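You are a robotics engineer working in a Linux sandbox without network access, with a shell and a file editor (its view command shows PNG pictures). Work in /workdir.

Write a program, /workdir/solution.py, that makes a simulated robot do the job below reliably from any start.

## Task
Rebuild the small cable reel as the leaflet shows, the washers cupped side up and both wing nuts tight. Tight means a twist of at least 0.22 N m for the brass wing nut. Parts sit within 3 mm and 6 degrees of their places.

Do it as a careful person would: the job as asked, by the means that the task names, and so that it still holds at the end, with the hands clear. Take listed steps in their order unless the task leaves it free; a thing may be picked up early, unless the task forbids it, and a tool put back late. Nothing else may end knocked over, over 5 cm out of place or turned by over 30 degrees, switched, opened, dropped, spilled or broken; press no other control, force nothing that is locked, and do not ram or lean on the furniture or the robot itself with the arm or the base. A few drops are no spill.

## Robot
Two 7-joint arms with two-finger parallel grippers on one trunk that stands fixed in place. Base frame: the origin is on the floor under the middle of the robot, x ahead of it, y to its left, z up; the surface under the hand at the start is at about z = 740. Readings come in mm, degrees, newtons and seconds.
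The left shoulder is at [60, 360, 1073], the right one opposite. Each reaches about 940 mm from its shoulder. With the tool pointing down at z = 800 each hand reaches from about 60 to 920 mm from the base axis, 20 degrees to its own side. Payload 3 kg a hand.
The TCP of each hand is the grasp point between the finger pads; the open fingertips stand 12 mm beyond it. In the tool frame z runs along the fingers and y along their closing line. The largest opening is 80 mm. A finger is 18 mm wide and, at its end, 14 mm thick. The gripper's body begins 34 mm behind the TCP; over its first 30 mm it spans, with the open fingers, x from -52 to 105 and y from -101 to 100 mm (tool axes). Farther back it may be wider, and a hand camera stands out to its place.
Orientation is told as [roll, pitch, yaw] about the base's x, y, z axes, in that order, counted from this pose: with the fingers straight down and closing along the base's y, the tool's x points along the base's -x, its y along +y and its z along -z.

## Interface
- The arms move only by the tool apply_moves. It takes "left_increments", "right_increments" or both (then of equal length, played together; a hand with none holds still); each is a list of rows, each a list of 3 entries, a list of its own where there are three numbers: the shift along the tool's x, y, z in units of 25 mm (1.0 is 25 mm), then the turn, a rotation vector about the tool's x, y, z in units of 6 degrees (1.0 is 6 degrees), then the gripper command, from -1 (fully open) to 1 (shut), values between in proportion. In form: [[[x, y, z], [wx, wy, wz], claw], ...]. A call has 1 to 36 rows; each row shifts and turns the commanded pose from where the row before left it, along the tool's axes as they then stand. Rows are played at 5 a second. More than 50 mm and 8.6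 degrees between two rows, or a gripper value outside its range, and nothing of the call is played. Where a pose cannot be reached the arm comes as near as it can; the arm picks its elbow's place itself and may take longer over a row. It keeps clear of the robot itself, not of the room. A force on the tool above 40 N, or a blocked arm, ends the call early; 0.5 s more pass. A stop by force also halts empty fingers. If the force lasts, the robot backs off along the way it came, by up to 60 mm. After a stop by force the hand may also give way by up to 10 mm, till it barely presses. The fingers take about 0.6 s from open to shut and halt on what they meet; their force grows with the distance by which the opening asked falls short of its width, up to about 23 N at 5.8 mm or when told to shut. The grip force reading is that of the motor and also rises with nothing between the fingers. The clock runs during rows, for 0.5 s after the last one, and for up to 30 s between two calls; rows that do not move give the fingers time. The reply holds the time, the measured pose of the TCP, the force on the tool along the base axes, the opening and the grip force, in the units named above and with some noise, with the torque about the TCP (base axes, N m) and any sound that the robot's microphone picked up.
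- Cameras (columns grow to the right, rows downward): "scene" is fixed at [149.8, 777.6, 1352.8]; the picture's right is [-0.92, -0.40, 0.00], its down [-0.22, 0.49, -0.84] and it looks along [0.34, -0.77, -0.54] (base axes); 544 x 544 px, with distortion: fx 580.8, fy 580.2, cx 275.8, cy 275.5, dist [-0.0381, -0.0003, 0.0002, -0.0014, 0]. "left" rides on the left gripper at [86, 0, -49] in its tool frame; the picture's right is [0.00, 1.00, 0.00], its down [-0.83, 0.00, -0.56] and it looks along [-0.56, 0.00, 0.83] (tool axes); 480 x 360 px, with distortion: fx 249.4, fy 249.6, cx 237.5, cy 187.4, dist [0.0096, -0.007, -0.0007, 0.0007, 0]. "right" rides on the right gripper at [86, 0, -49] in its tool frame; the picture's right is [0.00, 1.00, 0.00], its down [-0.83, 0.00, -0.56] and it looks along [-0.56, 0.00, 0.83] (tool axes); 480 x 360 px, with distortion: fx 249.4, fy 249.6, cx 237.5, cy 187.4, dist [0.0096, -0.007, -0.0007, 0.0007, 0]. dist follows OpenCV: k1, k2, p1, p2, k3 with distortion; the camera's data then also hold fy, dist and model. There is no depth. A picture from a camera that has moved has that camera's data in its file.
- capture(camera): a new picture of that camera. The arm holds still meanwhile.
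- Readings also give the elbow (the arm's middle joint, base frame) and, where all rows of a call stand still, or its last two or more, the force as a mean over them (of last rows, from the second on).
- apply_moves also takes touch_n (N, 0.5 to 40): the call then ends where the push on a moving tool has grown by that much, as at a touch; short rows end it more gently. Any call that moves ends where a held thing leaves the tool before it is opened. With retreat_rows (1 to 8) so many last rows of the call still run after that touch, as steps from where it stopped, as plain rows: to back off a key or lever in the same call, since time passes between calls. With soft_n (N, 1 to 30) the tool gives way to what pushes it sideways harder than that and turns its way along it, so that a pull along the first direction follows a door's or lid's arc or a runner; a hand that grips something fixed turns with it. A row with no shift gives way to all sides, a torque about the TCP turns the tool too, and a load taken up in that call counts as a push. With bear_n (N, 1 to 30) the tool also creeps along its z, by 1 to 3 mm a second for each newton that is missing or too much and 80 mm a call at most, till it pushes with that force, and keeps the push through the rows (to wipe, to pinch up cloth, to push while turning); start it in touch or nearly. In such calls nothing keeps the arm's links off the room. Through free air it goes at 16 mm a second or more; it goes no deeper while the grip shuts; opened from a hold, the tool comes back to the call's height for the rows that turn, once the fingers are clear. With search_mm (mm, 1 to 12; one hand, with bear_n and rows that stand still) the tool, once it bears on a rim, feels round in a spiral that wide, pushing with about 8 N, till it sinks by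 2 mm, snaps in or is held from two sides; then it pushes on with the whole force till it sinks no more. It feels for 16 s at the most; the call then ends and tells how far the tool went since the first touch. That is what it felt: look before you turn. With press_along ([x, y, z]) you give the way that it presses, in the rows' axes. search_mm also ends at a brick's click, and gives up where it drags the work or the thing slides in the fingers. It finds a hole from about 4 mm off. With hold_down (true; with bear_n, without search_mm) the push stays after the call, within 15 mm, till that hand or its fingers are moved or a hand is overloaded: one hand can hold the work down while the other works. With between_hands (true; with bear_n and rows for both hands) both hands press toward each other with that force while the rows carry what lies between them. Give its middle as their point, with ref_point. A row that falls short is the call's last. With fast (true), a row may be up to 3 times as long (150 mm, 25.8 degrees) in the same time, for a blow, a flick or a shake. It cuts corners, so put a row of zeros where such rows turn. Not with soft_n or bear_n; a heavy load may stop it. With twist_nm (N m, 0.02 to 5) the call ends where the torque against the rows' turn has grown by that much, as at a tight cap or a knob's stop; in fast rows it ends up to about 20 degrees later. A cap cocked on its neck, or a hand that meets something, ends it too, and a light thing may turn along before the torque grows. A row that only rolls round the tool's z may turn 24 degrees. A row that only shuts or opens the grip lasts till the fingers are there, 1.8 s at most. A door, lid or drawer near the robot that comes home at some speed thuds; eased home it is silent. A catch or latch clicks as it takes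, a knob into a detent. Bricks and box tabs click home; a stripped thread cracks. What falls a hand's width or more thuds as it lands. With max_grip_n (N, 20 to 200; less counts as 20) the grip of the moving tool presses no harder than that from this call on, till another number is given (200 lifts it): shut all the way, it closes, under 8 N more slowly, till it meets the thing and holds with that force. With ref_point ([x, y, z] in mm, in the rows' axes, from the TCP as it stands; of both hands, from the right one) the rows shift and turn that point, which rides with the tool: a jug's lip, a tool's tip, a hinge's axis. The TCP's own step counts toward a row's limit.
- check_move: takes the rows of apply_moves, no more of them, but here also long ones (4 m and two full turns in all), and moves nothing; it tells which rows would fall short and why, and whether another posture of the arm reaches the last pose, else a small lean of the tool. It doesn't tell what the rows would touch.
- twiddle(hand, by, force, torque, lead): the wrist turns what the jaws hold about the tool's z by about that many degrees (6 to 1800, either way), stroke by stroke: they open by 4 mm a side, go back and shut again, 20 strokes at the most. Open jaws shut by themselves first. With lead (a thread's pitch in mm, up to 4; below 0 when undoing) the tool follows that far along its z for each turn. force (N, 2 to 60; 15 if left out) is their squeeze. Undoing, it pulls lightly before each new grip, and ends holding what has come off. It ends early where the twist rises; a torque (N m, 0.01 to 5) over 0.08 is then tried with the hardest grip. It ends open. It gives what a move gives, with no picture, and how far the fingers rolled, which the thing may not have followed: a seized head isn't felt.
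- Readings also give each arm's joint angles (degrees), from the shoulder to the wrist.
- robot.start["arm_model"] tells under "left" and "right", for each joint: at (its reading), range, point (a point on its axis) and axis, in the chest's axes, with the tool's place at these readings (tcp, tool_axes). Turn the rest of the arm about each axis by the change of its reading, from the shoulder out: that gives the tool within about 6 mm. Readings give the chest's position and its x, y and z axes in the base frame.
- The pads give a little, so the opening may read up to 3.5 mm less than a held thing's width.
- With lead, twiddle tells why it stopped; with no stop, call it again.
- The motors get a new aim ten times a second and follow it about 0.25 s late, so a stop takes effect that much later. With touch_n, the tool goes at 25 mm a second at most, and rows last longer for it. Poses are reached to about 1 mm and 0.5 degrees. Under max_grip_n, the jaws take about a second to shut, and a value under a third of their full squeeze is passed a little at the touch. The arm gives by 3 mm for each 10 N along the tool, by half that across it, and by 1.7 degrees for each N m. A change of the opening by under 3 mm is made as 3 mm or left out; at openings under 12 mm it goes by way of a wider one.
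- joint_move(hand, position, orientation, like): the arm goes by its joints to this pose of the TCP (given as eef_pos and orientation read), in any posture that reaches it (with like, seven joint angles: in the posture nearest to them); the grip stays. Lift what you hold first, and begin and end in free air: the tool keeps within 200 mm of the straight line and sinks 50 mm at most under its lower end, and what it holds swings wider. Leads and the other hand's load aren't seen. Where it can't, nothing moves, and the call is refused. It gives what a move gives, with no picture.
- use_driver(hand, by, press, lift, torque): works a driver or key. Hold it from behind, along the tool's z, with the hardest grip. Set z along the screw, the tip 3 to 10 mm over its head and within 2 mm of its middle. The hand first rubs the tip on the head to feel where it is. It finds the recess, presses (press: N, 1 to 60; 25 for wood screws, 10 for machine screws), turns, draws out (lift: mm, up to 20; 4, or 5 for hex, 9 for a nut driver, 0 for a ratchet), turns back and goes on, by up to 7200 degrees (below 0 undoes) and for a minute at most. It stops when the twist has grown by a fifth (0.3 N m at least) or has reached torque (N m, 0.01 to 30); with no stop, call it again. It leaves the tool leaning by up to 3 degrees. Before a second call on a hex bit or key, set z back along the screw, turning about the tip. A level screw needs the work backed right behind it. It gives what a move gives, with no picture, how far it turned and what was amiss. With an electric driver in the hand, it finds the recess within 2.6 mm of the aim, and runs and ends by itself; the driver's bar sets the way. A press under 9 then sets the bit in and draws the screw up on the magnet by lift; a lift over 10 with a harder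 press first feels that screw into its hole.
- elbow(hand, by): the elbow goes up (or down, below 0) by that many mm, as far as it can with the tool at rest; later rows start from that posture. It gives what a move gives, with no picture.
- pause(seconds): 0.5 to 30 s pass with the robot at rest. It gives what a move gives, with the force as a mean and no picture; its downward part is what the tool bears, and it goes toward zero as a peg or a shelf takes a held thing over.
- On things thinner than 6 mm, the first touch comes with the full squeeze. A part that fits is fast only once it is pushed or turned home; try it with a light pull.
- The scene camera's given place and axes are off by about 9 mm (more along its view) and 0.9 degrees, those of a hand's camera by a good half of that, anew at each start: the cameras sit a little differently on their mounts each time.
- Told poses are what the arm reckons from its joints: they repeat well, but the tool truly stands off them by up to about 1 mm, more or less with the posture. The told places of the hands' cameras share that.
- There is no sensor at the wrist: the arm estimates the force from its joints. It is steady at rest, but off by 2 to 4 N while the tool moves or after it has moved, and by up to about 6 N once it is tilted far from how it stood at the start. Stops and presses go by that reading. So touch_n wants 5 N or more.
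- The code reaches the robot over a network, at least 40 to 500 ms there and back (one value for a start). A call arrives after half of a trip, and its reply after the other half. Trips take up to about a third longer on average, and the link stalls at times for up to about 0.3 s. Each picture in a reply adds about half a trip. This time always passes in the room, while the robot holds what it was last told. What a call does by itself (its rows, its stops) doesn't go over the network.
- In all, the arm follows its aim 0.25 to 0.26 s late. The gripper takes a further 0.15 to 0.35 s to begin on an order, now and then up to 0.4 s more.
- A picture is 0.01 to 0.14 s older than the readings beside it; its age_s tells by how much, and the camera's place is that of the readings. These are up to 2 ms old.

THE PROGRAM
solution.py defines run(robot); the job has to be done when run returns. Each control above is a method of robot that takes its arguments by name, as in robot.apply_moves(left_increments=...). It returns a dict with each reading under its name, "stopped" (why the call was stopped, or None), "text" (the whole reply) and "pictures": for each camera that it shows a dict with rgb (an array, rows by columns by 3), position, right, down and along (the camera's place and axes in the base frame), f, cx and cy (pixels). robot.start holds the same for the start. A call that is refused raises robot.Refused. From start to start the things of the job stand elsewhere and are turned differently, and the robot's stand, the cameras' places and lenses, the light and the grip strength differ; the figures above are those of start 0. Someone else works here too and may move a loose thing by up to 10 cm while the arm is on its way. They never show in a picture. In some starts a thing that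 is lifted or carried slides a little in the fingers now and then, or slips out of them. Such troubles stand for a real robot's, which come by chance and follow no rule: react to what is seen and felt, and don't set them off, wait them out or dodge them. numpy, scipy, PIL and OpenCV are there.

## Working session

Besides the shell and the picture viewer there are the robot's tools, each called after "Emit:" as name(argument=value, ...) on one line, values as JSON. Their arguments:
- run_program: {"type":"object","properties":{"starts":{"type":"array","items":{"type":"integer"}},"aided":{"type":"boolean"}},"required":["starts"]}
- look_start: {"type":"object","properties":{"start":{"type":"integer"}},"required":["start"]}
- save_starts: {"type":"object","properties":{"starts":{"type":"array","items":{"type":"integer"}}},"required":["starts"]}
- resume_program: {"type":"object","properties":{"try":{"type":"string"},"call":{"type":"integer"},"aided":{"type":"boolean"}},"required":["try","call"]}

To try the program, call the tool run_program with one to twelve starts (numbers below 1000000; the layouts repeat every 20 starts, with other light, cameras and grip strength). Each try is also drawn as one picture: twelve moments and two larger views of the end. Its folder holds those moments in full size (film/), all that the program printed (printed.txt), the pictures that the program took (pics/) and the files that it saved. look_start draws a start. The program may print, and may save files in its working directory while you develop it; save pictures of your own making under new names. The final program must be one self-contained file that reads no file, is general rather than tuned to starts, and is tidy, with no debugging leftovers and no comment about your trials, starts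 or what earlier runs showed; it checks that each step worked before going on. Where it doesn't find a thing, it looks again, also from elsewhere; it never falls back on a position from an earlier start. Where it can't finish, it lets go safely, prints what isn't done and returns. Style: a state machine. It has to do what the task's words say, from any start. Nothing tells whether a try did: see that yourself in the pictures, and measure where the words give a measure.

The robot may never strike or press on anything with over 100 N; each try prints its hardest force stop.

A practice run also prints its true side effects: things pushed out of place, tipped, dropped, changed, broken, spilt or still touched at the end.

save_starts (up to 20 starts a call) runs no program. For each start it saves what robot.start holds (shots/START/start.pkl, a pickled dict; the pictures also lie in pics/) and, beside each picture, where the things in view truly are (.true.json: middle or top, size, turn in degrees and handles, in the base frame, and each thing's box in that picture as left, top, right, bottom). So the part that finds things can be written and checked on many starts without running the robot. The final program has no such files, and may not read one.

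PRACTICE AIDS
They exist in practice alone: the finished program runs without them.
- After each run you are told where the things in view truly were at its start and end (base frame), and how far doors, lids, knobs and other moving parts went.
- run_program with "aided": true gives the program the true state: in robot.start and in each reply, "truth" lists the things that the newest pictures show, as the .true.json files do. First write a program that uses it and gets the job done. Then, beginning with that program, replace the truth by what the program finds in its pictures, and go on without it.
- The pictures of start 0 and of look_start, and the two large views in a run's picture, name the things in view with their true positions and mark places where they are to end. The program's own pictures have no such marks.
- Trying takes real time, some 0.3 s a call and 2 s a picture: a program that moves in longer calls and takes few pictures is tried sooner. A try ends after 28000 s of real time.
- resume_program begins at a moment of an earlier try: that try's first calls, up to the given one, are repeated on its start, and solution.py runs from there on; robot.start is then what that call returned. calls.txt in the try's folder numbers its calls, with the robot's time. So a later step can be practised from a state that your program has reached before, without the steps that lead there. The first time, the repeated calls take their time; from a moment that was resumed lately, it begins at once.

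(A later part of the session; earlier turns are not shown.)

```bash
cd /workdir && cat src/b_vision.py src/c_parts2.py
```

```text
# ---------------------------------------------------------------- seeing

class Pose:
    """Place and axes of a thing."""

    def __init__(self, pos, axes=None, yaw=0.0):
        self.pos = np.array(pos, float)
        self.axes = turn(yaw=yaw) if axes is None else np.array(axes, float)

    @property
    def yaw(self):
        return heading(self.axes[:, 0])

    @property
    def tilt(self):
        return math.degrees(math.acos(min(1.0, max(-1.0, self.axes[2, 2]))))

    def out(self, points):
        return np.asarray(points, float) @ self.axes.T + self.pos

    def into(self, points):
        return (np.asarray(points, float) - self.pos) @ self.axes

    def __matmul__(self, other):
        return Pose(self.out(other.pos), self.axes @ other.axes)

    def inverse(self):
        return Pose(-self.pos @ self.axes, self.axes.T)

    def shifted(self, shift):
        return Pose(self.pos + shift, self.axes)

    def raised(self, rise):
        return self.shifted(rise * UP)

    def at(self, height):
        return Pose(at_height(self.pos, height), self.axes)

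    def backed(self, distance):
        """Drawn back along its own z."""
        return self.shifted(-distance * self.axes[:, 2])

    def turned(self, yaw):
        """Turned about its own z."""
        return Pose(self.pos, self.axes @ turn(yaw=yaw))

    def nudged(self, step):
        """Shifted and turned along its own axes."""
        return Pose(self.out(step[:3]), self.axes @ spin(step[3:6]))


def camera_pose(picture):
    u, _, vt = np.linalg.svd(np.array([picture["right"], picture["down"], picture["along"]], float).T)
    return Pose(picture["position"], u @ vt)


def block(pose, low, high):
    """A box that hides what is behind it."""
    return pose, np.array(low, float), np.array(high, float)


class View:
    """A picture of a hand's camera, and how the room maps into it."""

    def __init__(self, picture, hand):
        self.hand = hand
        self.rgb = cv2.GaussianBlur(np.asarray(picture["rgb"], np.float32), (0, 0), 0.6)
        self.log = np.log(self.rgb + 6.0) - hand.colour_cast
        self.tool = Pose(hand.true_pos, camera_pose(picture).axes @ hand.mount.axes.T)
        self.told = self.tool @ hand.mount
        self.focal = vec(picture["f"], picture.get("fy", picture["f"]))
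        self.centre = vec(picture["cx"], picture["cy"])
        self.dist = np.array(picture.get("dist", np.zeros(5)), float)
        self.fingers = []
        for sign in (1, -1):
            for x, near, far, z0, z1 in ((10.5, -1.5, 15.5, -13.5, 13.5), (12.5, 0.0, 29.0, -60.0, -9.0)):
                y0, y1 = sorted((sign * (hand.gap / 2 + near), sign * (hand.gap / 2 + far)))
                self.fingers.append(block(self.tool, (-x, y0, z0), (x, y1, z1)))

    @property
    def camera(self):
        return self.told.nudged(self.hand.camera_fix)

    def project(self, points, camera=None):
        q = (camera or self.camera).into(points)
        depth = np.maximum(q[..., 2], 1e-3)
        x, y = np.clip(q[..., 0] / depth, -2, 2), np.clip(q[..., 1] / depth, -2, 2)
        k1, k2, p1, p2, k3 = self.dist
        r = np.minimum(x * x + y * y, 2.0)
        radial = 1 + r * (k1 + r * (k2 + r * k3))
        return np.stack([x * radial + 2 * p1 * x * y + p2 * (r + 2 * x * x),
                         y * radial + p1 * (r + 2 * y * y) + 2 * p2 * x * y], -1) * self.focal + self.centre

    def ray(self, pixel):
        lens = np.array([[self.focal[0], 0, self.centre[0]], [0, self.focal[1], self.centre[1]], [0, 0, 1]])
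        flat = cv2.undistortPoints(np.asarray(pixel, float).reshape(1, 1, 2), lens, self.dist).ravel()
        return self.camera.axes @ np.r_[flat, 1.0] / math.hypot(norm(flat), 1.0)

    def on_level(self, pixel, z):
        eye, ray = self.camera.pos, self.ray(pixel)
        return eye + ray * (z - eye[2]) / min(ray[2], -1e-3)

    def sees(self, points, blocks=()):
        """Which of the points are in the picture and behind neither a finger nor one of the blocks."""
        camera = self.camera
        pixels = self.project(points, camera)
        rows, columns = self.rgb.shape[:2]
        seen = np.all((pixels > 4) & (pixels < (columns - 5, rows - 5)), -1) & (camera.into(points)[..., 2] > 10)
        for pose, low, high in (*self.fingers, *blocks):
            eye = pose.into(camera.pos)
            ray = pose.into(points) - eye
            ray = np.where(np.abs(ray) < 1e-6, 1e-6, ray)
            a, b = (low - eye) / ray, (high - eye) / ray
            enter, leave = np.minimum(a, b).max(-1), np.maximum(a, b).min(-1)
            seen &= ~((enter < leave) & (enter < 1.0) & (leave > 0.0))
        return seen

    def sample(self, image, points):
        return pick_pixels(image, self.project(points))

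    def plan(self, image, middle, half, cell):
        """The image as seen from straight above at the height of middle: values, where they hold, and their places."""
        ticks = np.arange(-half, half + cell / 2, cell)
        x, y = np.meshgrid(middle[0] + ticks, middle[1] + ticks, indexing="ij")
        points = np.stack([x, y, np.full_like(x, middle[2])], -1)
        return self.sample(image, points), self.sees(points), points

    @property
    def blue(self):
        return self.log[..., 2]

    @property
    def brassiness(self):
        return self.log[..., 1] - self.log[..., 2]

    @property
    def greyness(self):
        return self.log[..., 2] - self.log[..., 0]

    @property
    def yellowness(self):
        return self.log[..., 1] - 0.55 * self.log[..., 0] - 0.45 * self.log[..., 2]

    @property
    def brown(self):
        """1 where the picture shows dark wood, as of the staves and the table."""
        smooth = cv2.GaussianBlur(np.dstack([self.greyness, self.yellowness]), (0, 0), 1.5)
        return ((smooth[..., 0] < -0.16) & (smooth[..., 1] < 0.006)).astype(np.float32)


def crossing(sightings):
    """The point nearest to the rays of these (view, pixel) pairs."""
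    across = [np.eye(3) - np.outer(view.ray(pixel), view.ray(pixel)) for view, pixel in sightings]
    return np.linalg.solve(sum(across), sum(a @ view.camera.pos for a, (view, _) in zip(across, sightings)))


def pick_pixels(image, pixels):
    return map_coordinates(image, [pixels[..., 1], pixels[..., 0]], order=1, mode="nearest")


def segment(a, b, bright, spacing=3.0, margin=1.5):
    """Rows of an outline: point, direction of the edge, direction of its brighter side."""
    a, b = np.array(a, float), np.array(b, float)
    length = norm(b - a)
    along = (b - a) / length
    steps = np.linspace(margin, length - margin, max(2, round(length / spacing)))
    return np.c_[a + steps[:, None] * along, np.tile(np.r_[along, bright], (len(steps), 1))]


def circle(middle, radius, count, bright_outside):
    angles = np.arange(count) * 2 * np.pi / count
    out = np.stack([np.cos(angles), np.sin(angles), 0 * angles], 1)
    return np.c_[np.asarray(middle, float) + radius * out, np.cross(UP, out), out if bright_outside else -out]


def rectangle(pose, half_x, half_y, bright_outside, spacing=3.0):
    sign = 1 if bright_outside else -1
    sides = [segment((k * half_x, -half_y, 0), (k * half_x, half_y, 0), (k * sign, 0, 0), spacing, 2.5) for k in (-1, 1)]
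    sides += [segment((-half_x, k * half_y, 0), (half_x, k * half_y, 0), (0, k * sign, 0), spacing, 2.5) for k in (-1, 1)]
    return placed(np.vstack(sides), pose)


def placed(outline, pose):
    return np.c_[pose.out(outline[:, :3]), outline[:, 3:6] @ pose.axes.T, outline[:, 6:] @ pose.axes.T]


def find_edges(view, image, outline, reach, either_way=False):
    """Looks across each piece of the outline for its edge; gives pixels, normals and which were found."""
    points = outline[:, :3]
    pixels = view.project(points)
    along = view.project(points + outline[:, 3:6]) - pixels
    along /= np.maximum(np.linalg.norm(along, axis=1, keepdims=True), 1e-9)
    normal = np.stack([-along[:, 1], along[:, 0]], 1)
    normal *= np.sign((normal * (view.project(points + outline[:, 6:]) - pixels)).sum(1))[:, None]
    offsets = np.arange(-reach - 1.25, reach + 1.26, 0.25)
    line = pixels[:, None] + offsets[None, :, None] * normal[:, None]
    profile = sum(pick_pixels(image, line + k * along[:, None]) for k in (-1, 0, 1)) / 3
    slope, offsets = (profile[:, 8:] - profile[:, :-8]) / 2.0, offsets[4:-4]
    if either_way:
        slope = np.abs(slope)
    peak = (slope[:, 1:-1] >= slope[:, :-2]) & (slope[:, 1:-1] >= slope[:, 2:])
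    best = 1 + (peak * slope[:, 1:-1] * np.exp(-0.5 * (offsets[1:-1] / reach) ** 2)).argmax(1)
    index = np.arange(len(points))
    before, top, after = slope[index, best - 1], slope[index, best], slope[index, best + 1]
    fine = np.clip(0.5 * (before - after) / np.minimum(before - 2 * top + after, -1e-9), -1, 1)
    found = peak[index, best - 1] & (top > 0.025 * np.median(profile, 1).clip(20.0))
    return pixels + (offsets[best] + 0.25 * fine)[:, None] * normal, normal, found


class Model:
    """The edges of a thing that a camera at a given place can see, and the colour plane that shows them."""
    either_way = False

    def plane(self, view):
        return view.rgb[..., 1]

    def outline(self, eye):
        raise NotImplementedError


def fit(model, views, pose, freedom, reaches=(6, 3, 2, 1.5), blocks=(), camera_freedom=None):
    """Moves the pose till the model's edges lie on those in the views; gives it with the share of edges that match.

    freedom tells how far the pose may be off along and about its own axes (0: not at all).
    With camera_freedom the place of the camera on its hand is corrected too.
    """
    hand = views[0].hand
    spread = np.r_[freedom, np.zeros(6) if camera_freedom is None else camera_freedom].astype(float)
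    free = spread > 0
    state = np.r_[np.zeros(6), hand.camera_fix]
    share = 0.0
    for reach in reaches:
        now, sightings, expected = pose.nudged(state), [], 0
        for view in views:
            outline = model.outline(now.into(view.camera.pos))
            outline = outline[view.sees(now.out(outline[:, :3]), blocks)]
            pixels, normals, found = find_edges(view, model.plane(view), placed(outline, now), reach, model.either_way)
            sightings.append((view, outline[found, :3], pixels[found], normals[found]))
            expected += len(outline)
        if sum(len(s[1]) for s in sightings) < 12:
            return pose, 0.0

        def misses(values):
            trial = state.copy()
            trial[free] = values
            there = pose.nudged(trial)
            return np.concatenate([((view.project(there.out(points), view.told.nudged(trial[6:])) - pixels) * normals).sum(1)
                                   for view, points, pixels, normals in sightings])

        soft = max(0.3, reach / 4)
        for _ in range(4):
            values = state[free]
            miss = misses(values)
            slopes = np.stack([(misses(values + 0.01 * unit) - miss) / 0.01 for unit in np.eye(len(values))], 1)
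            weight = 1 / (1 + (miss / soft) ** 2) / (2.5 * soft) ** 2
            state[free] -= np.linalg.solve(slopes.T @ (slopes * weight[:, None]) + np.diag(spread[free] ** -2.0),
                                           slopes.T @ (weight * miss) + values / spread[free] ** 2)
        hand.camera_fix = state[6:].copy()
        share = float((np.abs(misses(state[free])) < 0.8).sum() / expected)
    return pose.nudged(state), share


def best_fit(model, views, guesses, *arguments):
    return max((fit(model, views, guess, *arguments) for guess in guesses), key=lambda result: result[1])


def match(values, valid, inner, outer):
    """For each cell of a plan, the mean under the inner mask less the mean under the outer one."""
    weight = valid.astype(np.float32)
    means = []
    for mask in (inner, outer):
        kernel = mask.astype(np.float32) / mask.sum()
        cover = cv2.filter2D(weight, -1, kernel, borderType=cv2.BORDER_CONSTANT)
        total = cv2.filter2D(values.astype(np.float32) * weight, -1, kernel, borderType=cv2.BORDER_CONSTANT)
        means.append(np.where(cover > 0.5, total / np.maximum(cover, 1e-3), np.nan))
    return np.nan_to_num(means[0] - means[1], nan=-1.0)


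def peaks(score, count, radius):
    score, found = score.copy(), []
    for _ in range(count):
        i, j = np.unravel_index(score.argmax(), score.shape)
        if score[i, j] <= 0:
            break
        found.append((i, j))
        score[max(0, i - radius):i + radius + 1, max(0, j - radius):j + radius + 1] = -1
    return found


def cell_grid(half, cell):
    ticks = np.arange(-round(half / cell), round(half / cell) + 1) * cell
    return np.meshgrid(ticks, ticks, indexing="ij")


# ---------------------------------------------------------------- a stave that has fallen

STAVE_HALVES = vec(STAVE_THICKNESS, STAVE_WIDTH, STAVE_BODY) / 2
STAVE_MIDDLE = Pose((0, 0, STAVE_BODY / 2))
STAVE_POINTS = np.vstack([lattice((-6, 6), (-23, 0, 23), np.linspace(-40, 40, 9)), lattice((-6, 6), (-14, 14), (-50, 50))])
RESTING = [turn(), turn(pitch=90), turn(roll=90)]
RACK_BEDS = [Pose((x, y, RACK_HEIGHT + half), turn(roll=end) @ turn(yaw=side + flip)) @ STAVE_MIDDLE.inverse()
             for x in (-60, 60) for y in (-55, 55) for end in (-90, 90) for side, half in ((0, 23), (90, 6)) for flip in (0, 180)]
LEANING = [turn(pitch=pitch) for pitch in (-68, -45, -22, 22, 45, 68)]


class LooseStave(Model):
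    """Origin in the middle. Each piece of an edge comes with the normals of the two faces that meet there."""
    either_way = True

    def __init__(self, spacing):
        x, y, z = np.eye(3)
        half, wide, narrow, end = STAVE_THICKNESS / 2, STAVE_WIDTH / 2, TENON_WIDTH / 2, STAVE_BODY / 2 + TENON_LENGTH - 1.0
        pieces = []
        for i, j, k in itertools.product((-1, 1), repeat=3):
            shoulder = vec(i * half, j * wide, k * STAVE_BODY / 2)
            neck, tip = vec(i * half, j * narrow, shoulder[2]), vec(i * half, j * narrow, k * end)
            for a, b, one, other in ((shoulder, shoulder * (1, 1, 0), i * x, j * y), (shoulder, neck, i * x, k * z), (neck, tip, i * x, j * y),
                                     (tip, tip * (1, 0, 1), i * x, k * z), (shoulder, shoulder * (0, 1, 1), j * y, k * z)):
                count = max(1, round(norm(b - a) / spacing))
                pieces += [np.r_[a + (n + 0.5) / count * (b - a), np.abs(b - a) / norm(b - a), one, other] for n in range(count)]
        self.pieces = np.array(pieces)

    def facing(self, eyes):
        """For each eye and piece, how many of its two faces show."""
        points = self.pieces[:, :3]
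        return sum((eyes @ normals.T > (points * normals).sum(1)).astype(np.int8) for normals in (self.pieces[:, 6:9], self.pieces[:, 9:]))

    def outline(self, eye):
        pieces = self.pieces[self.facing(eye) > 0]
        return np.c_[pieces[:, :6], pieces[:, 6:9] + pieces[:, 9:]]


class EdgeMap:
    """How much more of an edge a view shows at each pixel, and in each direction, than round about."""
    DIRECTIONS = 12

    def __init__(self, view):
        self.view, self.brown = view, view.brown
        down, right = np.gradient(view.log.mean(2))
        layers = []
        for angle in np.arange(self.DIRECTIONS) * 180.0 / self.DIRECTIONS:
            c, s, _ = toward(angle)
            edge = np.clip((np.abs(c * down - s * right) - np.abs(c * right + s * down)) / 0.05, 0, 1).astype(np.float32)
            edge = cv2.GaussianBlur(cv2.dilate(edge, np.ones((3, 3))), (0, 0), 1.0)
            layers.append(edge - cv2.blur(edge, (31, 31)))
        self.layers = np.array(layers)

    def likeness(self, model, middles, axes):
        """How well a stave with these axes, at each of these places, explains the view."""
        view = self.view
        centres = view.project(middles)
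        steps = np.stack([view.project(middles + axis) - centres for axis in axes.T], 1)
        pixels = np.round(view.project(middles[:, None] + model.pieces[:, :3] @ axes.T)).astype(int).clip(0, np.subtract(self.brown.shape[::-1], 1))
        layers = np.round(np.arctan2(steps[..., 1], steps[..., 0]) / np.pi * self.DIRECTIONS).astype(int) % self.DIRECTIONS
        which = model.pieces[:, 3:6].argmax(1)
        weights = (model.facing((view.camera.pos - middles) @ axes) > 0) * np.linalg.norm(steps, axis=2)[:, which]
        edges = (self.layers[layers[:, which], pixels[..., 1], pixels[..., 0]] * weights).sum(1) / weights.sum(1)
        inside = view.sample(self.brown, middles[:, None] + lattice((0,), (-14, 14), (-30, 0, 30)) @ axes.T).mean(1)
        return edges - 0.3 * (1.0 - inside)


def stave_guesses(views, relief, middle, half, postures, blocks):
    """Likely poses of a stave that rests on the relief in one of these postures, the best first."""
    model, maps, cell = LooseStave(13.0), [EdgeMap(view) for view in views], 6.0
    x, y = cell_grid(half, cell)
    places = np.stack([middle[0] + x, middle[1] + y, 0 * x], -1).reshape(-1, 3)
    best, poses = np.zeros(len(places)), np.zeros((len(places), 4, 3))
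    for posture in postures:
        for yaw in range(0, 180, 9):
            axes = turn(yaw=yaw) @ posture
            middles = places - relief.above(places[:, None] + STAVE_POINTS @ axes.T)[:, None] * UP
            if yaw == 0:
                shown = np.array([view.sees(middles, blocks) for view in views])
                browns = np.array([view.sample(edges.brown, middles) for view, edges in zip(views, maps)])
                tried = np.flatnonzero((shown * browns).sum(0) > 1.2)
            scores = np.array([edges.likeness(model, middles[tried], axes) for edges in maps])
            scores = (scores * shown[:, tried]).sum(0) / np.sqrt(len(views) * shown[:, tried].sum(0))
            better = tried[scores > best[tried]]
            best[better] = scores[scores > best[tried]]
            poses[better, 0], poses[better, 1:] = middles[better], axes
    poses = poses.reshape(*x.shape, 4, 3)
    return [(Pose(poses[i, j, 0], poses[i, j, 1:]), best.reshape(x.shape)[i, j]) for i, j in peaks(best.reshape(x.shape), 8, 3)]


def fit_loose_stave(views, guesses, blocks):
    return best_fit(LooseStave(3.0), views, guesses, (8, 8, 8, 12, 12, 12), (6, 4, 3, 2, 1.5), blocks)


def settled(stave):
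    """The stave's pose, and others near it in which it lies level."""
    upward = max((sign * axis for axis in stave.axes.T for sign in (-1, 1)), key=lambda axis: axis[2])
    level = Pose(stave.pos, spin(np.degrees(np.cross(upward, UP))) @ stave.axes)
    return [stave, stave.raised(-5), level, level.raised(-5), level.raised(-10)]
```

```bash
cd /workdir && cat src/c_parts.py
```

```text
# ---------------------------------------------------------------- the parts (mm)

TABLE = 740.0
BOARD_HEIGHT = 9.0
FLANGE_RADIUS, FLANGE_THICKNESS = 100.0, 12.0
SLOT_CIRCLE, BOLT_OFFSET = 58.0, 34.0
BASE_HEIGHT = 17.0
STAND_HEIGHT = 44.0
BOLT_LENGTH = 109.0
STAVE_BODY, STAVE_WIDTH, STAVE_THICKNESS = 80.0, 46.0, 12.0
TENON_LENGTH, TENON_WIDTH = 11.0, 28.0
WASHER_RADIUS, WASHER_HEIGHT = 18.0, 5.0
RACK_HEIGHT = 12.0
RACK_PLACES = [(x, y) for x in (-60.0, 60.0) for y in (-68.0, 0.0, 68.0)]
PEGS = [((-112, 82, 15), 7.0), ((-112, 30, 15), 7.0), ((-112, -27, 8), 5.0), ((-112, -80, 8), 5.0)]
STAND_PLACE, STAND_RADIUS = 45.0, 42.5

LYING_FLAT = (15, 15, 0, 0, 0, 10)


def slot_pose(flange, number):
    """Slot 0 lies behind a bolt; x points outward."""
    return flange @ Pose(SLOT_CIRCLE * toward(60.0 * number), yaw=60.0 * number)


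def bolt_pose(flange, number):
    return flange @ Pose(BOLT_OFFSET * toward(180.0 * number))


def bolt_blocks(base):
    return [block(bolt_pose(base, k), (-5, -5, 0), (5, 5, BOLT_LENGTH + 1)) for k in (0, 1)]


def stave_blocks(stave):
    return [block(stave, (-7.5, -24.5, -1), (7.5, 24.5, STAVE_BODY + 1)),
            block(stave, (-7.5, -15.5, -TENON_LENGTH - 1), (7.5, 15.5, STAVE_BODY + TENON_LENGTH + 1))]


class Flange(Model):
    """Origin in the middle of the upper face, x along the bolts."""

    def __init__(self, slots=range(6), holes=False):
        edges = [circle((0, 0, 0), 10.7, 14, True)]
        edges += [rectangle(slot_pose(Pose((0, 0, 0)), k), 6.35, 14.3, True) for k in slots]
        edges += [circle((k * BOLT_OFFSET, 0, 0), 4.4, 8, True) for k in (-1, 1) if holes]
        self.openings = np.vstack(edges)
        self.rim = circle((0, 0, 0), FLANGE_RADIUS - 0.3, 100, False)

    def plane(self, view):
        return view.rgb[..., 2]

    def outline(self, eye):
        rim = self.rim.copy()
        wall_seen = (rim[:, :2] @ eye[:2] / FLANGE_RADIUS - FLANGE_RADIUS) / max(eye[2], 1.0)
        rim[wall_seen > 0, 2] = -FLANGE_THICKNESS
        return np.vstack([self.openings, rim[(wall_seen <= 0) | (wall_seen > 0.25)]])


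def slot_contrast(view, pose):
    """How much darker the six slots are than the wood between them."""
    ring = np.array([turn(yaw=30.0 * k) @ (SLOT_CIRCLE + k % 2 * d, (1 - k % 2) * d, 0) for k in range(12) for d in (-8, 0, 8)])
    light = view.sample(view.blue, pose.out(ring)).reshape(6, 2, 3).mean(2)
    return float(np.mean(light[:, 1] - light[:, 0]))


def find_flange(view, near, half, model=Flange(), blocks=(), tilt=0.0):
    """A flange whose face lies at the height of the pose near; of its six like yaws, the nearest to that pose's."""
    cell = 4.0
    values, valid, points = view.plan(view.greyness, near.pos, half, cell)
    radius = np.hypot(*cell_grid(125.0, cell))
    score = match(values, valid, (radius > 70) & (radius < 95), (radius > 107) & (radius < 125))
    best, best_share = None, 0.55
    for i, j in peaks(score, 4, 15):
        guesses = [Pose(points[i, j] + (x, y, 0), yaw=near.yaw + yaw) for x in (-6, 0, 6) for y in (-6, 0, 6) for yaw in range(-30, 30, 3)]
        guess = max(guesses, key=lambda pose: slot_contrast(view, pose))
        pose, share = fit(model, [view], guess, (15, 15, 3 + tilt, tilt, tilt, 10), (10, 7, 4, 2, 1.5), blocks)
        if share > best_share and abs(pose.pos[2] - near.pos[2]) < 24:
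            best, best_share = pose, share
    return best


def agree(views, flange):
    """Shifts the camera on its hand till the views show the flange in about one place; gives that pose."""
    sightings = [(view, find_flange(view, flange, 150.0)) for view in views]
    rows = [np.c_[np.eye(3), -view.told.axes, seen.pos - flange.pos] for view, seen in sightings if seen]
    system = np.vstack(rows + [np.c_[np.diag([0.01, 0.01, 0.05, 0.1, 0.1, 0.1]), np.zeros(6)]])
    shifts = np.linalg.lstsq(system[:, :6], system[:, 6], rcond=None)[0]
    views[0].hand.camera_fix[:3] += shifts[3:]
    return flange.shifted(shifts[:3])


def bolt_contrast(views, flange):
    """How plainly the views show two bolts that stand on the flange's x axis."""
    total = []
    for view, k in itertools.product(views, (0, 1)):
        shank = bolt_pose(flange, k).out(np.outer(np.linspace(3, BOLT_LENGTH - 5, 30), UP))
        side = np.cross(UP, shank[0] - view.camera.pos)
        side *= 7.0 / max(norm(side), 1e-6)
        left, middle, right = (np.stack([view.sample(view.log[..., c], shank + s * side) for c in range(3)], 1) for s in (-1, 0, 1))
        total.append(np.median(np.minimum(np.abs(middle - left).max(1), np.abs(middle - right).max(1))))
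    return np.mean(total)


def along_bolts(views, flange):
    """The flange's pose, turned by whole slots so that x runs through its two bolts."""
    return max((flange.turned(yaw) for yaw in (0, 60, -60)), key=lambda pose: bolt_contrast(views, pose))


def along_holes(views, flange):
    """The flange's pose, turned by whole slots so that x runs through its two bolt holes."""
    def light(pose):
        return sum(view.sample(view.blue, np.array([bolt_pose(pose, k).pos for k in (0, 1)])).sum() for view in views)
    return min((flange.turned(yaw) for yaw in (0, 60, -60)), key=light)


class Board(Model):
    """Origin in the middle of the upper face, x along the long side."""

    def outline(self, eye):
        return rectangle(Pose((0, 0, 0)), 150.0, 110.0, False, 8.0)


def find_board(view, middle, half):
    """A board whose face lies at the height of middle."""
    cell = 5.0
    values, valid, points = view.plan(view.yellowness, middle, half, cell)
    values = np.clip((values - np.median(values[valid])) / 0.05, 0.0, 1.0).astype(np.float32) * valid
    values = cv2.morphologyEx(cv2.medianBlur(values, 3), cv2.MORPH_CLOSE, np.ones((11, 11)))
    x, y = cell_grid(215.0, cell)
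    yaws = np.arange(-90.0, 90.0, 4.0)
    scores = []
    for yaw in yaws:
        c, s, _ = toward(yaw)
        outside = np.maximum(np.abs(c * x + s * y) - 150.0, np.abs(c * y - s * x) - 110.0)
        scores.append(match(values, valid, outside < -2, (outside > 2) & (outside < 24)))
    scores = np.array(scores)
    for i, j in peaks(scores.max(0), 2, 35):
        board, share = fit(Board(), [view], Pose(points[i, j], yaw=yaws[scores[:, i, j].argmax()]), LYING_FLAT, (8, 4, 2, 1.5))
        dbg("  board", board.pos, board.yaw, share)
        if share > 0.55:
            return board
    return None


def bare_until(view, start):
    """How far along x the table is seen to be bare, from a line across it through start."""
    greyness, valid, points = view.plan(view.greyness, start + (300, 0, 0), 300.0, 5.0)
    bare = ((greyness < -0.16) & valid).sum(1) > np.maximum(0.88 * valid.sum(1), 45)
    return points[np.argmin(np.r_[bare[:-1], False]), 0, 0]


def stand_likeness(view, tray, last_seen):
    """How well the stand fits on this end of the flange board: by where it last was, else by its colour."""
    top = tray.out((STAND_PLACE, 0, STAND_HEIGHT - BOARD_HEIGHT))
    colour = np.median(view.sample(view.brassiness, np.vstack([disc(top, radius) for radius in (15, 25, 35)])))
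    return colour - min(20.0, norm((top - last_seen)[:2]))


def rack_poses(board):
    return [board @ Pose((x, y, RACK_HEIGHT)) for x, y in RACK_PLACES]


class Stave(Model):
    """Origin between the lower shoulders, x through the thickness, y along the width."""

    def __init__(self, sunk):
        self.sunk = sunk

    def outline(self, eye):
        half, wide, narrow = STAVE_THICKNESS / 2, STAVE_WIDTH / 2 - 0.15, TENON_WIDTH / 2 - 0.15
        near = half if eye[0] > 0 else -half
        low, high = 2.0 - TENON_LENGTH, STAVE_BODY + TENON_LENGTH - 2.0
        edges = []
        for side in (-1, 1):
            out = (0, side, 0)
            for y, z0, z1 in ((wide, 0, STAVE_BODY), (narrow, STAVE_BODY + 4, high), (narrow, low, 0)):
                if z0 < 0 and self.sunk:
                    continue
                x = -near if side * eye[1] > y else near
                edges.append(segment((x, side * y, z0), (x, side * y, z1), out, 2.5))
            edges.append(segment((near, side * narrow, 0), (near, side * wide, 0), -UP, 2.0))
            edges.append(segment((-near, side * (narrow + 2), STAVE_BODY), (-near, side * wide, STAVE_BODY), UP, 2.5))
        if not self.sunk:
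            edges.append(segment((near, -narrow, low), (near, narrow, low), -UP, 2.0, 2.5))
        return np.vstack(edges)


class OpenReel(Flange):
    """The bolted flange with staves in some of its slots, seen from above."""

    def __init__(self, filled):
        super().__init__([k for k in range(6) if k not in filled])
        self.staves = [slot_pose(Pose((0, 0, 0)), k) for k in filled]

    def outline(self, eye):
        return np.vstack([super().outline(eye)] + [placed(Stave(True).outline(stave.into(eye))[::3], stave) for stave in self.staves])


class Drum(Model):
    """The bolted flange with all its staves, seen from the side."""
    either_way = True

    def plane(self, view):
        return view.rgb[..., 2]

    def outline(self, eye):
        staves = [slot_pose(Pose((0, 0, 0)), k) for k in range(6)]
        edges = [Flange(()).outline(eye)[14:]]
        for stave in staves:
            if stave.into(eye)[0] > 20:
                edges.append(placed(segment((6, -23, 0), (6, 23, 0), -UP, 2.0), stave))
                edges += [placed(segment((6, y, 0), (6, y, 25), (0, y / 23, 0), 2.0), stave) for y in (-22.85, 22.85) if np.sign(y) * stave.into(eye)[1] < 23]
        edges = np.vstack(edges)
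        return edges[edges[:, :2] @ eye[:2] > -20.0 * norm(eye[:2])]


def is_taken(view, place, blocks=()):
    """Whether a stave stands in this slot."""
    if not view.sees(place.out([(0, 0, 0), (0, 0, STAVE_BODY)])).all():
        raise Trouble("a slot is out of sight")
    beside = place.out([(0, y, z) for y in (-18, 18) for z in (0, STAVE_BODY / 2, STAVE_BODY)])
    return view.sample(view.brown, beside).mean() > 0.6 and fit(Stave(True), [view], place, (1, 1, 1, 1, 1, 1), (3, 2, 1.5), blocks)[1] > 0.55


class Washer(Model):
    """Origin in the middle of the rim, z out of the hollow."""

    def __init__(self):
        self.rim = circle((0, 0, 0), WASHER_RADIUS, 48, False)

    def plane(self, view):
        return view.rgb[..., 2] - view.rgb[..., 0] + 80.0

    def outline(self, eye):
        return self.rim


def is_hollow_up(view, washer):
    """Whether the hole shows below the rim rather than above it."""
    side = np.cross(washer.axes[:, 2], view.camera.pos - washer.pos)

    def contrast(rise):
        points = washer.out((0, 0, rise)) + np.outer((-8, -1.5, 0, 1.5, 8), side / norm(side))
        colours = np.stack([view.sample(view.log[..., c], points) for c in range(3)], 1)
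        return min(np.abs(colours[1:4].mean(0) - colours[k]).max() for k in (0, 4))
    dbg("  hollow", [round(float(contrast(r)), 2) for r in (-5, -4, -3, -2, -1, 0, 1, 2, 3, 4, 5)])
    return max(map(contrast, (-4, -3))) > max(map(contrast, (2, 3))) - 0.08


def find_washers(view, middle, half, blocks=()):
    """Poses of the washers that lie level at about the height of middle."""
    cell = 2.0
    values, valid, points = view.plan(view.greyness, middle, half, cell)
    radius = np.hypot(*cell_grid(28.0, cell))
    score = match(values, valid, (radius > 7) & (radius < 15), (radius > 21) & (radius < 28))
    washers = []
    for i, j in peaks(score - 0.12, 6, 12):
        washer, share = fit(Washer(), [view], Pose(points[i, j]), (5, 5, 3, 0, 0, 0), (4, 2, 1.5), blocks)
        if share > 0.7 and abs(washer.pos[2] - middle[2]) < 15:
            washers.append(washer)
    return washers


# A wing nut's origin is the middle of its foot; x runs along the wings and z along the bore.
WING_OUTLINE = [(7.0, 3.5), (9.3, 3.4), (14.4, 6.1), (19.3, 13.0), (18.8, 18.7), (16.0, 20.6), (11.1, 19.7), (6.5, 12.3)]
NUT_PARTS = [np.vstack([circle((0, 0, 0), 8.1, 16, True), circle((0, 0, 11.2), 7.0, 16, True)])[:, :3]]
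NUT_PARTS += [np.array([(side * x, y, z) for x, z in WING_OUTLINE for y in (-1.65, 1.65)]) for side in (-1, 1)]
NUT_MIDDLE = vec(0, 0, 10.0)
NUT_SPAN, WING_TIP_HEIGHT = 38.6, 16.0
NUT_POSTURES = [turn(yaw=yaw) for yaw in range(0, 180, 15)]
NUT_POSTURES += [turn(tilt, 0, yaw) @ turn(yaw=roll) for yaw in range(0, 360, 15) for tilt, roll in ((35, 0), (90, -25), (90, 0), (90, 25), (120, 0))]
NUT_FREEDOM = (9, 9, 9, 30, 30, 30)
BRASS, PALE_BRASS = 0.53, 0.27


def brass_patches(view, least, level=BRASS, known=()):
    """For each patch of brass colour with at least so many pixels, outside the known solids: its middle pixel and its mask."""
    brassiness = view.brassiness
    mask = (brassiness > level) & (view.log[..., 0] > view.log[..., 1]) & (view.rgb[..., 1] > 25)
    mask = cv2.morphologyEx(mask.astype(np.uint8), cv2.MORPH_CLOSE, np.ones((5, 5)))
    for points in known:
        cv2.fillConvexPoly(mask, cv2.convexHull(np.round(view.project(points)).astype(np.int32)), 0)
    count, labels, stats, middles = cv2.connectedComponentsWithStats(mask)
    patches = [(middles[k], labels == k) for k in range(1, count) if stats[k, cv2.CC_STAT_AREA] >= least]
    return [(middle, mask) for middle, mask in patches if np.percentile(brassiness[mask], 90) > level + 0.15]


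def has_nut(view, tip):
    """Whether brass shows round the tip of a bolt."""
    rings = np.vstack([disc(tip - 4 * UP, radius) for radius in (5, 7, 9, 11, 13)])
    return np.percentile(view.sample(view.brassiness, rings), 88) > PALE_BRASS


class Silhouette:
    """The patch of brass that a view shows nearest to a point, to be compared with a wing nut in some pose."""

    def __init__(self, view, point, within, level=BRASS, known=()):
        self.view = view
        scale = view.focal[0] / norm(point - view.camera.pos)
        expected = view.project(point)
        patches = [patch for patch in brass_patches(view, 60 * scale ** 2, level, known) if norm(patch[0] - expected) < within * scale]
        if not patches:
            raise Trouble("the wing nut is not where it was")
        self.middle, mask = min(patches, key=lambda patch: norm(patch[0] - expected))
        self.size = 2 * round(max(30 * scale, 5 * scale + np.abs(np.argwhere(mask) - self.middle[::-1]).max()))
        self.corner = np.round(self.middle).astype(int) - self.size // 2
        near = cv2.dilate(mask.astype(np.uint8), np.ones((5, 5)))
        self.brass = self.window(np.clip(0.5 + (view.brassiness - level) / 0.28, 0, 1) * near)
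        self.valid = self.window(np.ones(mask.shape))

    def window(self, image):
        shift = np.float32([[1, 0, -self.corner[0]], [0, 1, -self.corner[1]]])
        return cv2.warpAffine(image.astype(np.float32), shift, (self.size, self.size))

    def drawing(self, parts):
        fine = 3
        drawing = np.zeros((fine * self.size, fine * self.size), np.uint8)
        for points in parts:
            pixels = (self.view.project(points) - self.corner + 0.5) * fine - 0.5
            cv2.fillConvexPoly(drawing, cv2.convexHull(np.round(16 * pixels).astype(np.int32)), 255, cv2.LINE_AA, 4)
        drawing = cv2.resize(drawing, (self.size, self.size), interpolation=cv2.INTER_AREA).astype(np.float32) / 255
        return cv2.GaussianBlur(drawing, (0, 0), 1.0)

    def without(self, parts):
        """A copy that leaves out what things with these corners cover."""
        rest = copy(self)
        rest.valid = self.valid * (1 - self.drawing(parts))
        return rest

    def difference(self, *nuts):
        return ((self.drawing(nut_parts(*nuts)) - self.brass) * self.valid).ravel()


def nut_parts(*nuts):
    return [nut.out(part) for nut in nuts for part in NUT_PARTS]


def nut_misfit(silhouettes, *nuts):
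    return sum((s.difference(*nuts) ** 2).sum() for s in silhouettes) / sum(s.brass.sum() for s in silhouettes)


def fit_nut(silhouettes, nut, freedom, rounds=10):
    """Moves the nut about its middle till it covers the silhouettes; gives its pose and the share of them that is missed."""
    spread = np.array(freedom, float)
    middle, step = nut @ Pose(NUT_MIDDLE), np.zeros(6)

    def posed(values):
        return middle.nudged(values) @ Pose(-NUT_MIDDLE)

    def misses(values):
        return np.concatenate([s.difference(posed(values)) for s in silhouettes])

    probes = np.diag([0.3, 0.3, 0.3, 1.5, 1.5, 1.5])
    for _ in range(rounds):
        slopes = np.stack([(misses(step + probe) - misses(step - probe)) / (2 * probe.sum()) for probe in probes], 1)
        step -= np.linalg.solve(slopes.T @ slopes + np.diag(2.0 / spread ** 2), slopes.T @ misses(step) + 2.0 * step / spread ** 2)
    return posed(step), nut_misfit(silhouettes, posed(step))


def likely_nuts(silhouettes, middles, count):
    """So many poses, near these middles, in which a wing nut covers the silhouettes well; the best first."""
    guesses = sorted((Pose(middle, axes) @ Pose(-NUT_MIDDLE) for middle in middles for axes in NUT_POSTURES), key=partial(nut_misfit, silhouettes))
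    return sorted((fit_nut(silhouettes, guess, NUT_FREEDOM)[0] for guess in guesses[:count]), key=partial(nut_misfit, silhouettes))


def find_nuts(silhouettes):
    """The pose of the wing nut, standing or lying, that shows in silhouettes from two sides; or the poses of two that touch."""
    middle = crossing([(s.view, s.middle) for s in silhouettes])
    nuts = likely_nuts(silhouettes, [middle], 3)[:1]

    def besides(nut):
        return [s.without(nut_parts(nut)) for s in silhouettes]

    def pair_with(first):
        second = likely_nuts(besides(first), [2 * middle - first.out(NUT_MIDDLE)], 2)[0]
        for _ in range(3):
            first, second = second, fit_nut(besides(second), first, NUT_FREEDOM)[0]
        return [first, second]

    if nut_misfit(silhouettes, *nuts) > 0.2:
        middles = [middle + radius * toward(angle) for radius in (10.0, 17.0) for angle in range(0, 360, 30)]
        nuts = min(map(pair_with, likely_nuts(silhouettes, middles, 6)), key=lambda pair: nut_misfit(silhouettes, *pair))
    dbg("  nut found", [(nut.out(NUT_MIDDLE), round(nut.tilt), round(nut.yaw)) for nut in nuts], nut_misfit(silhouettes, *nuts))
    if nut_misfit(silhouettes, *nuts) > 0.2 or any(norm(a.out(NUT_MIDDLE) - b.out(NUT_MIDDLE)) < 8.0 for a, b in itertools.combinations(nuts, 2)):
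        raise Trouble("the brass thing does not look like a wing nut")
    return nuts


# ---------------------------------------------------------------- room for the hand

def lattice(xs, ys, zs):
    return np.array(list(itertools.product(xs, ys, zs)), float)


def slab(pose, half_x, half_y, height=0.0):
    return pose.out(lattice((-half_x, half_x), (-half_y, half_y), (height,)))


def disc(middle, radius):
    return circle(middle, radius, 24, True)[:, :3]


HAND_BODY = np.vstack([lattice(np.linspace(-30, 30, 7), np.linspace(-100, 100, 21), (-34, -64, -94)),
                       lattice(np.linspace(-50, 105, 16), (-24, -12, 0, 12, 24), (-34, -64)),
                       disc((0, 0, -125), 55.0), disc((0, 0, -165), 55.0), disc((0, 0, -WRIST_BEHIND), WRIST_RADIUS)])
FINGER = np.vstack([lattice(np.linspace(-9, 9, 7), np.linspace(0, 14, 6), (FINGERTIP, 1.0)),
                    lattice(np.linspace(-12, 12, 7), (0, 7, 14, 21, 28), (-10, -22))])


class Relief:
    """How high the things on the table stand, on a grid of one millimetre."""
    CORNER, SIZE = vec(100, -750), (1000, 1500)

    def __init__(self, solids):
        self.fine = np.full(self.SIZE, TABLE, np.float32)
        for points in sorted(solids, key=lambda points: points[:, 2].max()):
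            cv2.fillConvexPoly(self.fine, cv2.convexHull(self.cells(points)[:, ::-1].copy()), float(points[:, 2].max()))
        self.coarse = cv2.dilate(self.fine, cv2.getStructuringElement(cv2.MORPH_ELLIPSE, (17, 17)))

    def cells(self, points):
        return np.clip(np.round(points[..., :2] - self.CORNER), 0, np.subtract(self.SIZE, 1)).astype(np.int32)

    def above(self, points, heights=None):
        """How far the lowest of the points, along their last axis but one, is above what lies under it."""
        cells = self.cells(points)
        return (points[..., 2] - (self.fine if heights is None else heights)[cells[..., 0], cells[..., 1]]).min(-1)

    def hit(self, view, pixel, height):
        """Where the pixel's ray first comes that near to what lies under it."""
        points = view.camera.pos + np.arange(60.0, 900.0)[:, None] * view.ray(pixel)
        return points[np.argmax(np.r_[self.above(points[:-1, None]) < height, True])]

    def hidden(self, tool, points):
        """How many of the points that lie in the open are behind something, for the camera of the tool in this pose."""
        points = points[self.above(points[:, None]) > 0][:, None]
        return int((self.above(points + np.linspace(0.0, 0.9, 60)[:, None] * (tool.out(CAMERA_PLACE) - points)) < 0).sum())

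    def freedom(self, points, way):
        """How freely a thing with these points slides that way: 0 if nothing hinders it, else below that."""
        return sum(min(0.0, self.above(points + part * way)) for part in (0.2, 0.4, 0.7, 1.0))

    def room(self, tool, *gaps):
        """How far the hand could sink from this pose, with its fingers that far apart."""
        fingers = np.vstack([(FINGER + (0, gap / 2, 0)) * (1, side, 1) for gap in gaps for side in (-1, 1)])
        return float(min(self.above(tool.out(fingers)), self.above(tool.out(HAND_BODY), self.coarse) - 4.0))
```

```bash
cd /workdir && cat src/i_run.py dev/hooks.py dev/main.py dev/slip.py dev/lg.sh dev/vm.py dev/off.py dev/st.py
```

```text
    # ------------------------------------------------------------ giving up

    @property
    def progress(self):
        return sum(map(bool, (self.top, self.base, self.top_on))) + sum(map(len, (self.filled, self.washers_on, self.nuts_on, self.nuts_tight)))

    def set_down(self):
        """Lowers whatever a hand still holds onto its board, and lets go there."""
        if self.held:
            hand, spot = (self.right, self.stand_top) if self.top_on else (self.left, self.rack.pos)
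            tool = Pose(spot + FINGERTIP * UP, tool_axes((0, 0, hand.easy_yaw(spot))))
            hand.travel(hand.drawn_in(tool.at(TURNING_HEIGHT)), TURNING_HEIGHT)
            hand.feel(tool)
            self.release(hand, 20.0)
        return "check_staves"

    def give_up(self):
        for step in (self.put_top_back, self.set_down, *(partial(move, hand) for move in (self.back_off, self.rest) for hand in (self.left, self.right))):
            with suppress(*SETBACKS):
                step()
        undone = [(6 - len(self.filled), "stave(s) to set"), (1 - self.top_on, "top flange to put on"), (2 - len(self.washers_on), "washer(s) to lay"),
                  (2 - len(self.nuts_tight), "wing nut(s) to tighten"), (1, "last check to pass")]
        print("Not done:", ", ".join(f"{count} {what}" for count, what in undone if count))


SETBACKS = (Trouble, ValueError, ArithmeticError, cv2.error)
AFTER_TROUBLE = {
    "find_top": ("find_top",),
    "find_base": ("find_base",),
    "check_staves": ("check_staves", "find_rack", "take_stave", "set_stave", "find_stave", "fetch_stave", "rack_stave", "drag_stave", "set_down"),
    "check_top": ("check_top", "take_top", "set_top"),
    "check_small_parts": ("check_small_parts", "put_down", "find_washer", "take_washer", "set_washer", "tip_washer", "flip_washer",
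                          "find_nut", "take_nut", "lay_nut", "stand_nut", "set_nut", "run_down", "tighten", "finish"),
}
MOST_STEPS_WITHOUT_PROGRESS = 45


def run(robot):
    job, state = Job(robot), "find_top"
    best, steps = 0, 0
    while state and steps < MOST_STEPS_WITHOUT_PROGRESS:
        try:
            state = getattr(job, state)()
        except SETBACKS as trouble:
            print(f"{state}: {trouble}")
            state = next(check for check, states in AFTER_TROUBLE.items() if state in states)
        best, steps = max(best, job.progress), 0 if job.progress > best else steps + 1
    if state:
        job.give_up()

import pickle as _pk
_log = open('log.txt', 'w')
def dbg(*a):
    print(*[round(float(x), 2) if isinstance(x, float) else x for x in a], file=_log, flush=True)
np.set_printoptions(precision=2, suppress=True, linewidth=200)
_call = Link.call
_n = [0]
def _logged(self, name, **a):
    r = _call(self, name, **a)
    _n[0] += 1
    if name == 'capture':
        pic = dict(r['pictures'][a['camera']])
        rd = {k: v for k, v in self.reading.items() if k not in ('pictures', 'arm_model', 'text')}
        h = getattr(_job[0], a['camera'], None) if _job else None
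        _pk.dump({'pic': pic, 'reading': rd, 'side': a['camera'], 'fix': h and h.camera_fix, 'cast': h and h.colour_cast, 'mount': h and (h.mount.pos, h.mount.axes)}, open(f'v{_n[0]:03d}.pkl', 'wb'))
        dbg(f'   #{_n[0]} capture {a["camera"]}')
        _watch(r)
    elif name != 'check_move':
        for s in ('left', 'right'):
            if f'{s}_increments' in a or a.get('hand') == s or name == 'pause':
                g = lambda k: self.reading[f'{s}_{k}']
                opt = {k: (np.round(v, 1).tolist() if isinstance(v, list) else v) for k, v in a.items() if 'increments' not in k}
                dbg(f'   #{_n[0]} t{self.reading["clock"]} {name[:5]} {s[0]} n{len(a.get(s + "_increments", []))} p{g("eef_pos")} o{g("orientation")} F{g("ft_force")} T{g("torque")} g{g("finger_gap")}/{g("grasp_force")} j{[round(x) for x in g("joint angles")]} e{[round(x) for x in g("elbow")]}'.replace(', ', ','), opt or '')
        for l in r['text'].split('\n'):
            if not l.startswith(('left_', 'right_', 'clock', 'chest', 'left joints allow', 'right joints allow', 'truth', 'head pan', 'stops so far')): dbg('      >>', l[:400])
    return r
Link.call = _logged
_job = []
_known = []
def _watch(r):
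    for t in r.get('truth') or []:
        c = np.array(t['centre']); same = [k for k in _known if k[0] == t['name'] and norm(k[1] - c) < 6]
        if same: same[0][1] = c
        else:
            _known.append([t['name'], c])
            if _n[0] > 0 and (c[2] < 815 or 'leaf' in t['name']): dbg('   NEW', _n[0], t['name'], c, t['yaw'], t['tilt'])
def truth(link, name):
    return [t for t in link.reading['truth'] if name in t['name']]
def _flat(x):
    if isinstance(x, Pose): return ('POSE', x.pos.tolist(), x.axes.tolist())
    if isinstance(x, np.ndarray): return ('ARR', x.tolist())
    if isinstance(x, (list, tuple)): return [_flat(y) for y in x]
    if isinstance(x, dict): return {k: _flat(y) for k, y in x.items()}
    if isinstance(x, (np.floating, np.integer, np.bool_)): return x.item()
    return x
def _unflat(x):
    if isinstance(x, tuple) and x[0] == 'POSE': return Pose(x[1], x[2])
    if isinstance(x, tuple) and x[0] == 'ARR': return np.array(x[1])
    if isinstance(x, list): return [_unflat(y) for y in x]
    if isinstance(x, dict): return {k: _unflat(y) for k, y in x.items()}
    return x
def _note(job, state):
    dbg('STATE', state, 'after call', _n[0])
    d = {k: v for k, v in job.__dict__.items() if k not in ('link', 'left', 'right', 'pair')}
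    hs = {s: {k: v for k, v in getattr(job, s).__dict__.items() if k != 'link'} for s in ('left', 'right')}
    open(f'state{_n[0]:03d}.txt', 'w').write(repr(_flat({'state': state, 'job': d, 'hands': hs, 'n': _n[0]})))
def _make(robot, saved):
    if not saved:
        _watch(robot.start); job = Job(robot); _job.append(job); return job, None
    saved = _unflat(saved)
    robot.start['pictures'] = {s: dict(position=[0, 0, 0], right=[1, 0, 0], down=[0, 1, 0], along=[0, 0, 1]) for s in ('left', 'right')}
    job = Job(robot); job.__dict__.update(saved['job'])
    for s in ('left', 'right'): getattr(job, s).__dict__.update(saved['hands'][s])
    _n[0] = saved['n']; _job.append(job)
    return job, saved['state']

def run(robot):
    import traceback
    job, state = _make(robot, SAVED)
    state, troubles = START_AT or state or "find_top", 0
    best, steps = 0, 0
    while state and state != STOP_AT and steps < MOST_STEPS_WITHOUT_PROGRESS and troubles <= MAX_TROUBLES:
        _note(job, state)
        try:
            state = getattr(job, state)()
        except SETBACKS as t:
            if not isinstance(t, Trouble): dbg(traceback.format_exc()); print('BUG', repr(t))
            dbg('TROUBLE', state, t); print('TROUBLE', state, _n[0], str(t)[:80])
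            troubles += 1
            state = next(check for check, states in AFTER_TROUBLE.items() if state in states)
        best, steps = max(best, job.progress), 0 if job.progress > best else steps + 1
    _note(job, state); print('END', state)
    if state and state != STOP_AT: job.left.look(); job.right.look(); job.give_up()
    if state is None: job.right.look_at(job.reel.pos, 200, 0, 40); job.rest(job.right)
START_AT = None
MAX_TROUBLES = 6
_inner = Link.call
_inj = dict(rng=None, left=2, state=None, fresh=False)
INJECT = INJECT_STATES
_note0 = _note
def _note(job, state):
    _inj['state'], _inj['fresh'] = state, True
    _note0(job, state)
def _slipping(self, name, **a):
    if _inj['rng'] is None:
        _inj['rng'] = np.random.default_rng(int(abs(np.asarray(self.reading['pictures']['left']['rgb'], float).sum())) if 'rgb' in self.reading['pictures']['left'] else 1)
    job, rng = _job[0] if _job else None, _inj['rng']
    key = next((k for k in a if k.endswith('increments')), None)
    if name == 'apply_moves' and job and job.held and _inj['state'] in INJECT and _inj['fresh'] and len(a[key]) > 8 and _inj['left']:
        _inj['fresh'] = False
        if rng.random() < INJECT[_inj['state']]:
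            _inj['left'] -= 1
            rows = a[key]; k = int(rng.integers(3, min(11, len(rows) - 3)))
            claw = 1 - (job.width + 8) / 40
            _inner(self, name, **{key: rows[:k] + [[r[0], r[1], claw] for r in rows[k:k + 4]]})
            r = dict(_inner(self, name, **{key: [[[0, 0, 0], [0, 0, 0], 1.0]]}))
            r['stopped'] = self.stopped = 'injected slip'
            return r
    return _inner(self, name, **a)
Link.call = _slipping
MAX_TROUBLES = 9
#!/bin/bash
# usage: lg.sh run [width] -> notes only
grep -vE "^   #|head pan|changed by as much|approached as far as the arm can: row 1$" /workdir/runs/$1/log.txt | cut -c1-${2:-170}
import sys,cv2,numpy as np,pickle
# usage: vm.py out cols scale v-files...   (pictures turned by 180 degrees)
out,cols,sc=sys.argv[1],int(sys.argv[2]),float(sys.argv[3])
ims=[]
for f in sys.argv[4:]:
    b=None
    if ':' in f: f,b=f.split(':')
    d=pickle.load(open(f,'rb')); im=d['pic']['rgb'][...,::-1]
    if d['side']!='scene': im=im[::-1,::-1]
    if b: x0,y0,x1,y1=map(int,b.split(',')); im=im[y0:y1,x0:x1]
    im=cv2.resize(im,None,fx=sc,fy=sc,interpolation=cv2.INTER_CUBIC if sc>1 else cv2.INTER_AREA)
    cv2.putText(im,'/'.join(f.split('/')[-2:])[:-4],(3,12),0,0.45,(0,0,255),1)
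    ims.append(im)
h=max(i.shape[0] for i in ims);w=max(i.shape[1] for i in ims)
ims=[cv2.copyMakeBorder(i,0,h-i.shape[0],0,w-i.shape[1],0) for i in ims]
while len(ims)%cols: ims.append(ims[0]*0)
cv2.imwrite(out,np.vstack([np.hstack(ims[i:i+cols]) for i in range(0,len(ims),cols)]))
import glob, pickle, json, re, sys, time, os
dbg = lambda *a: None
exec(compile(''.join(open(_f).read() for _f in sorted(glob.glob('/workdir/src/*.py'))), 'src', 'exec'))
np.set_printoptions(precision=2, suppress=True, linewidth=200)
class FakeHand:
    def __init__(s, run, side):
        s.side = side; s.camera_fix = np.zeros(6); s.gap = 80; s.colour_cast = np.zeros(3, np.float32)
        s.mount = Pose(CAMERA_PLACE, np.array([[0, 1, 0], [-.827, 0, -.562], [-.562, 0, .827]]).T)
        s.mount.axes = camera_pose(dict(position=[0,0,0], right=s.mount.axes[:,0], down=s.mount.axes[:,1], along=s.mount.axes[:,2])).axes
        s.mount.pos = vec(85.5, 0, -48.6)
_hands = {}
def lv(run, n):
    d = pickle.load(open(f'/workdir/runs/{run}/v{n:03d}.pkl', 'rb'))
    h = _hands.setdefault((run, d['side']), FakeHand(run, d['side'])); h.gap = d['reading'][d['side'] + '_finger_gap']
    if d.get('fix') is not None: h.camera_fix = d['fix'].copy(); h.mount = Pose(*d['mount'])
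    if d.get("cast") is not None: h.colour_cast = d["cast"]
    h.true_pos = np.array(d['reading'][d['side'] + '_eef_pos'])
    v = View(d['pic'], h); v.reading = d['reading']; v.raw = d['pic']['rgb']; return v
def tr(start, name):
    return [t for t in json.load(open(f'/workdir/shots/{start % 20}/pics/000_scene.true.json'))['things'] if name in t['name']]
def draw(v, items, sc=2.0, crop=None):
    im = cv2.resize(v.raw[..., ::-1], None, fx=sc, fy=sc, interpolation=cv2.INTER_CUBIC)
    allq = []
    for model, pose, col in items:
        P = pose.out(model.outline(pose.into(v.camera.pos))[:, :3]) if hasattr(model, 'outline') else pose.out(model)
        for q in v.project(P[v.sees(P)]):
            allq.append(q); cv2.circle(im, tuple(int(round(x)) for x in ((q + .5) * sc - .5) * 16), 12, col, -1, cv2.LINE_AA, 4)
    if crop and allq:
        c = (np.mean(allq, 0) * sc).astype(int); im = cv2.copyMakeBorder(im, crop, crop, crop, crop, 0)[c[1]:c[1] + 2 * crop, c[0]:c[0] + 2 * crop]
    return np.ascontiguousarray(im[::-1, ::-1])
def mont(ims, cols, out='/workdir/m.png'):
    h = max(i.shape[0] for i in ims); w = max(i.shape[1] for i in ims)
    ims = [cv2.copyMakeBorder(i, 0, h - i.shape[0], 0, w - i.shape[1], 0) for i in ims]
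    while len(ims) % cols: ims.append(ims[0] * 0)
    cv2.imwrite(out, np.vstack([np.hstack(ims[i:i + cols]) for i in range(0, len(ims), cols)]))
RED, GRN = (0, 0, 255), (0, 255, 0)
exec(open('/workdir/dev/off.py').read())
_src=open('/workdir/dev/hooks.py').read(); exec(_src[_src.index('def _unflat'):_src.index('def _note')])
def load(run,n):
    s=_unflat(eval(open(f'/workdir/runs/{run}/state{n:03d}.txt').read()))
    j=Job.__new__(Job); j.__dict__.update(s['job']); j.pair=None
    for side in ('left','right'):
        h=Hand.__new__(Hand); h.__dict__.update(s['hands'][side]); setattr(j,side,h)
    j.state=s['state']; return j
```

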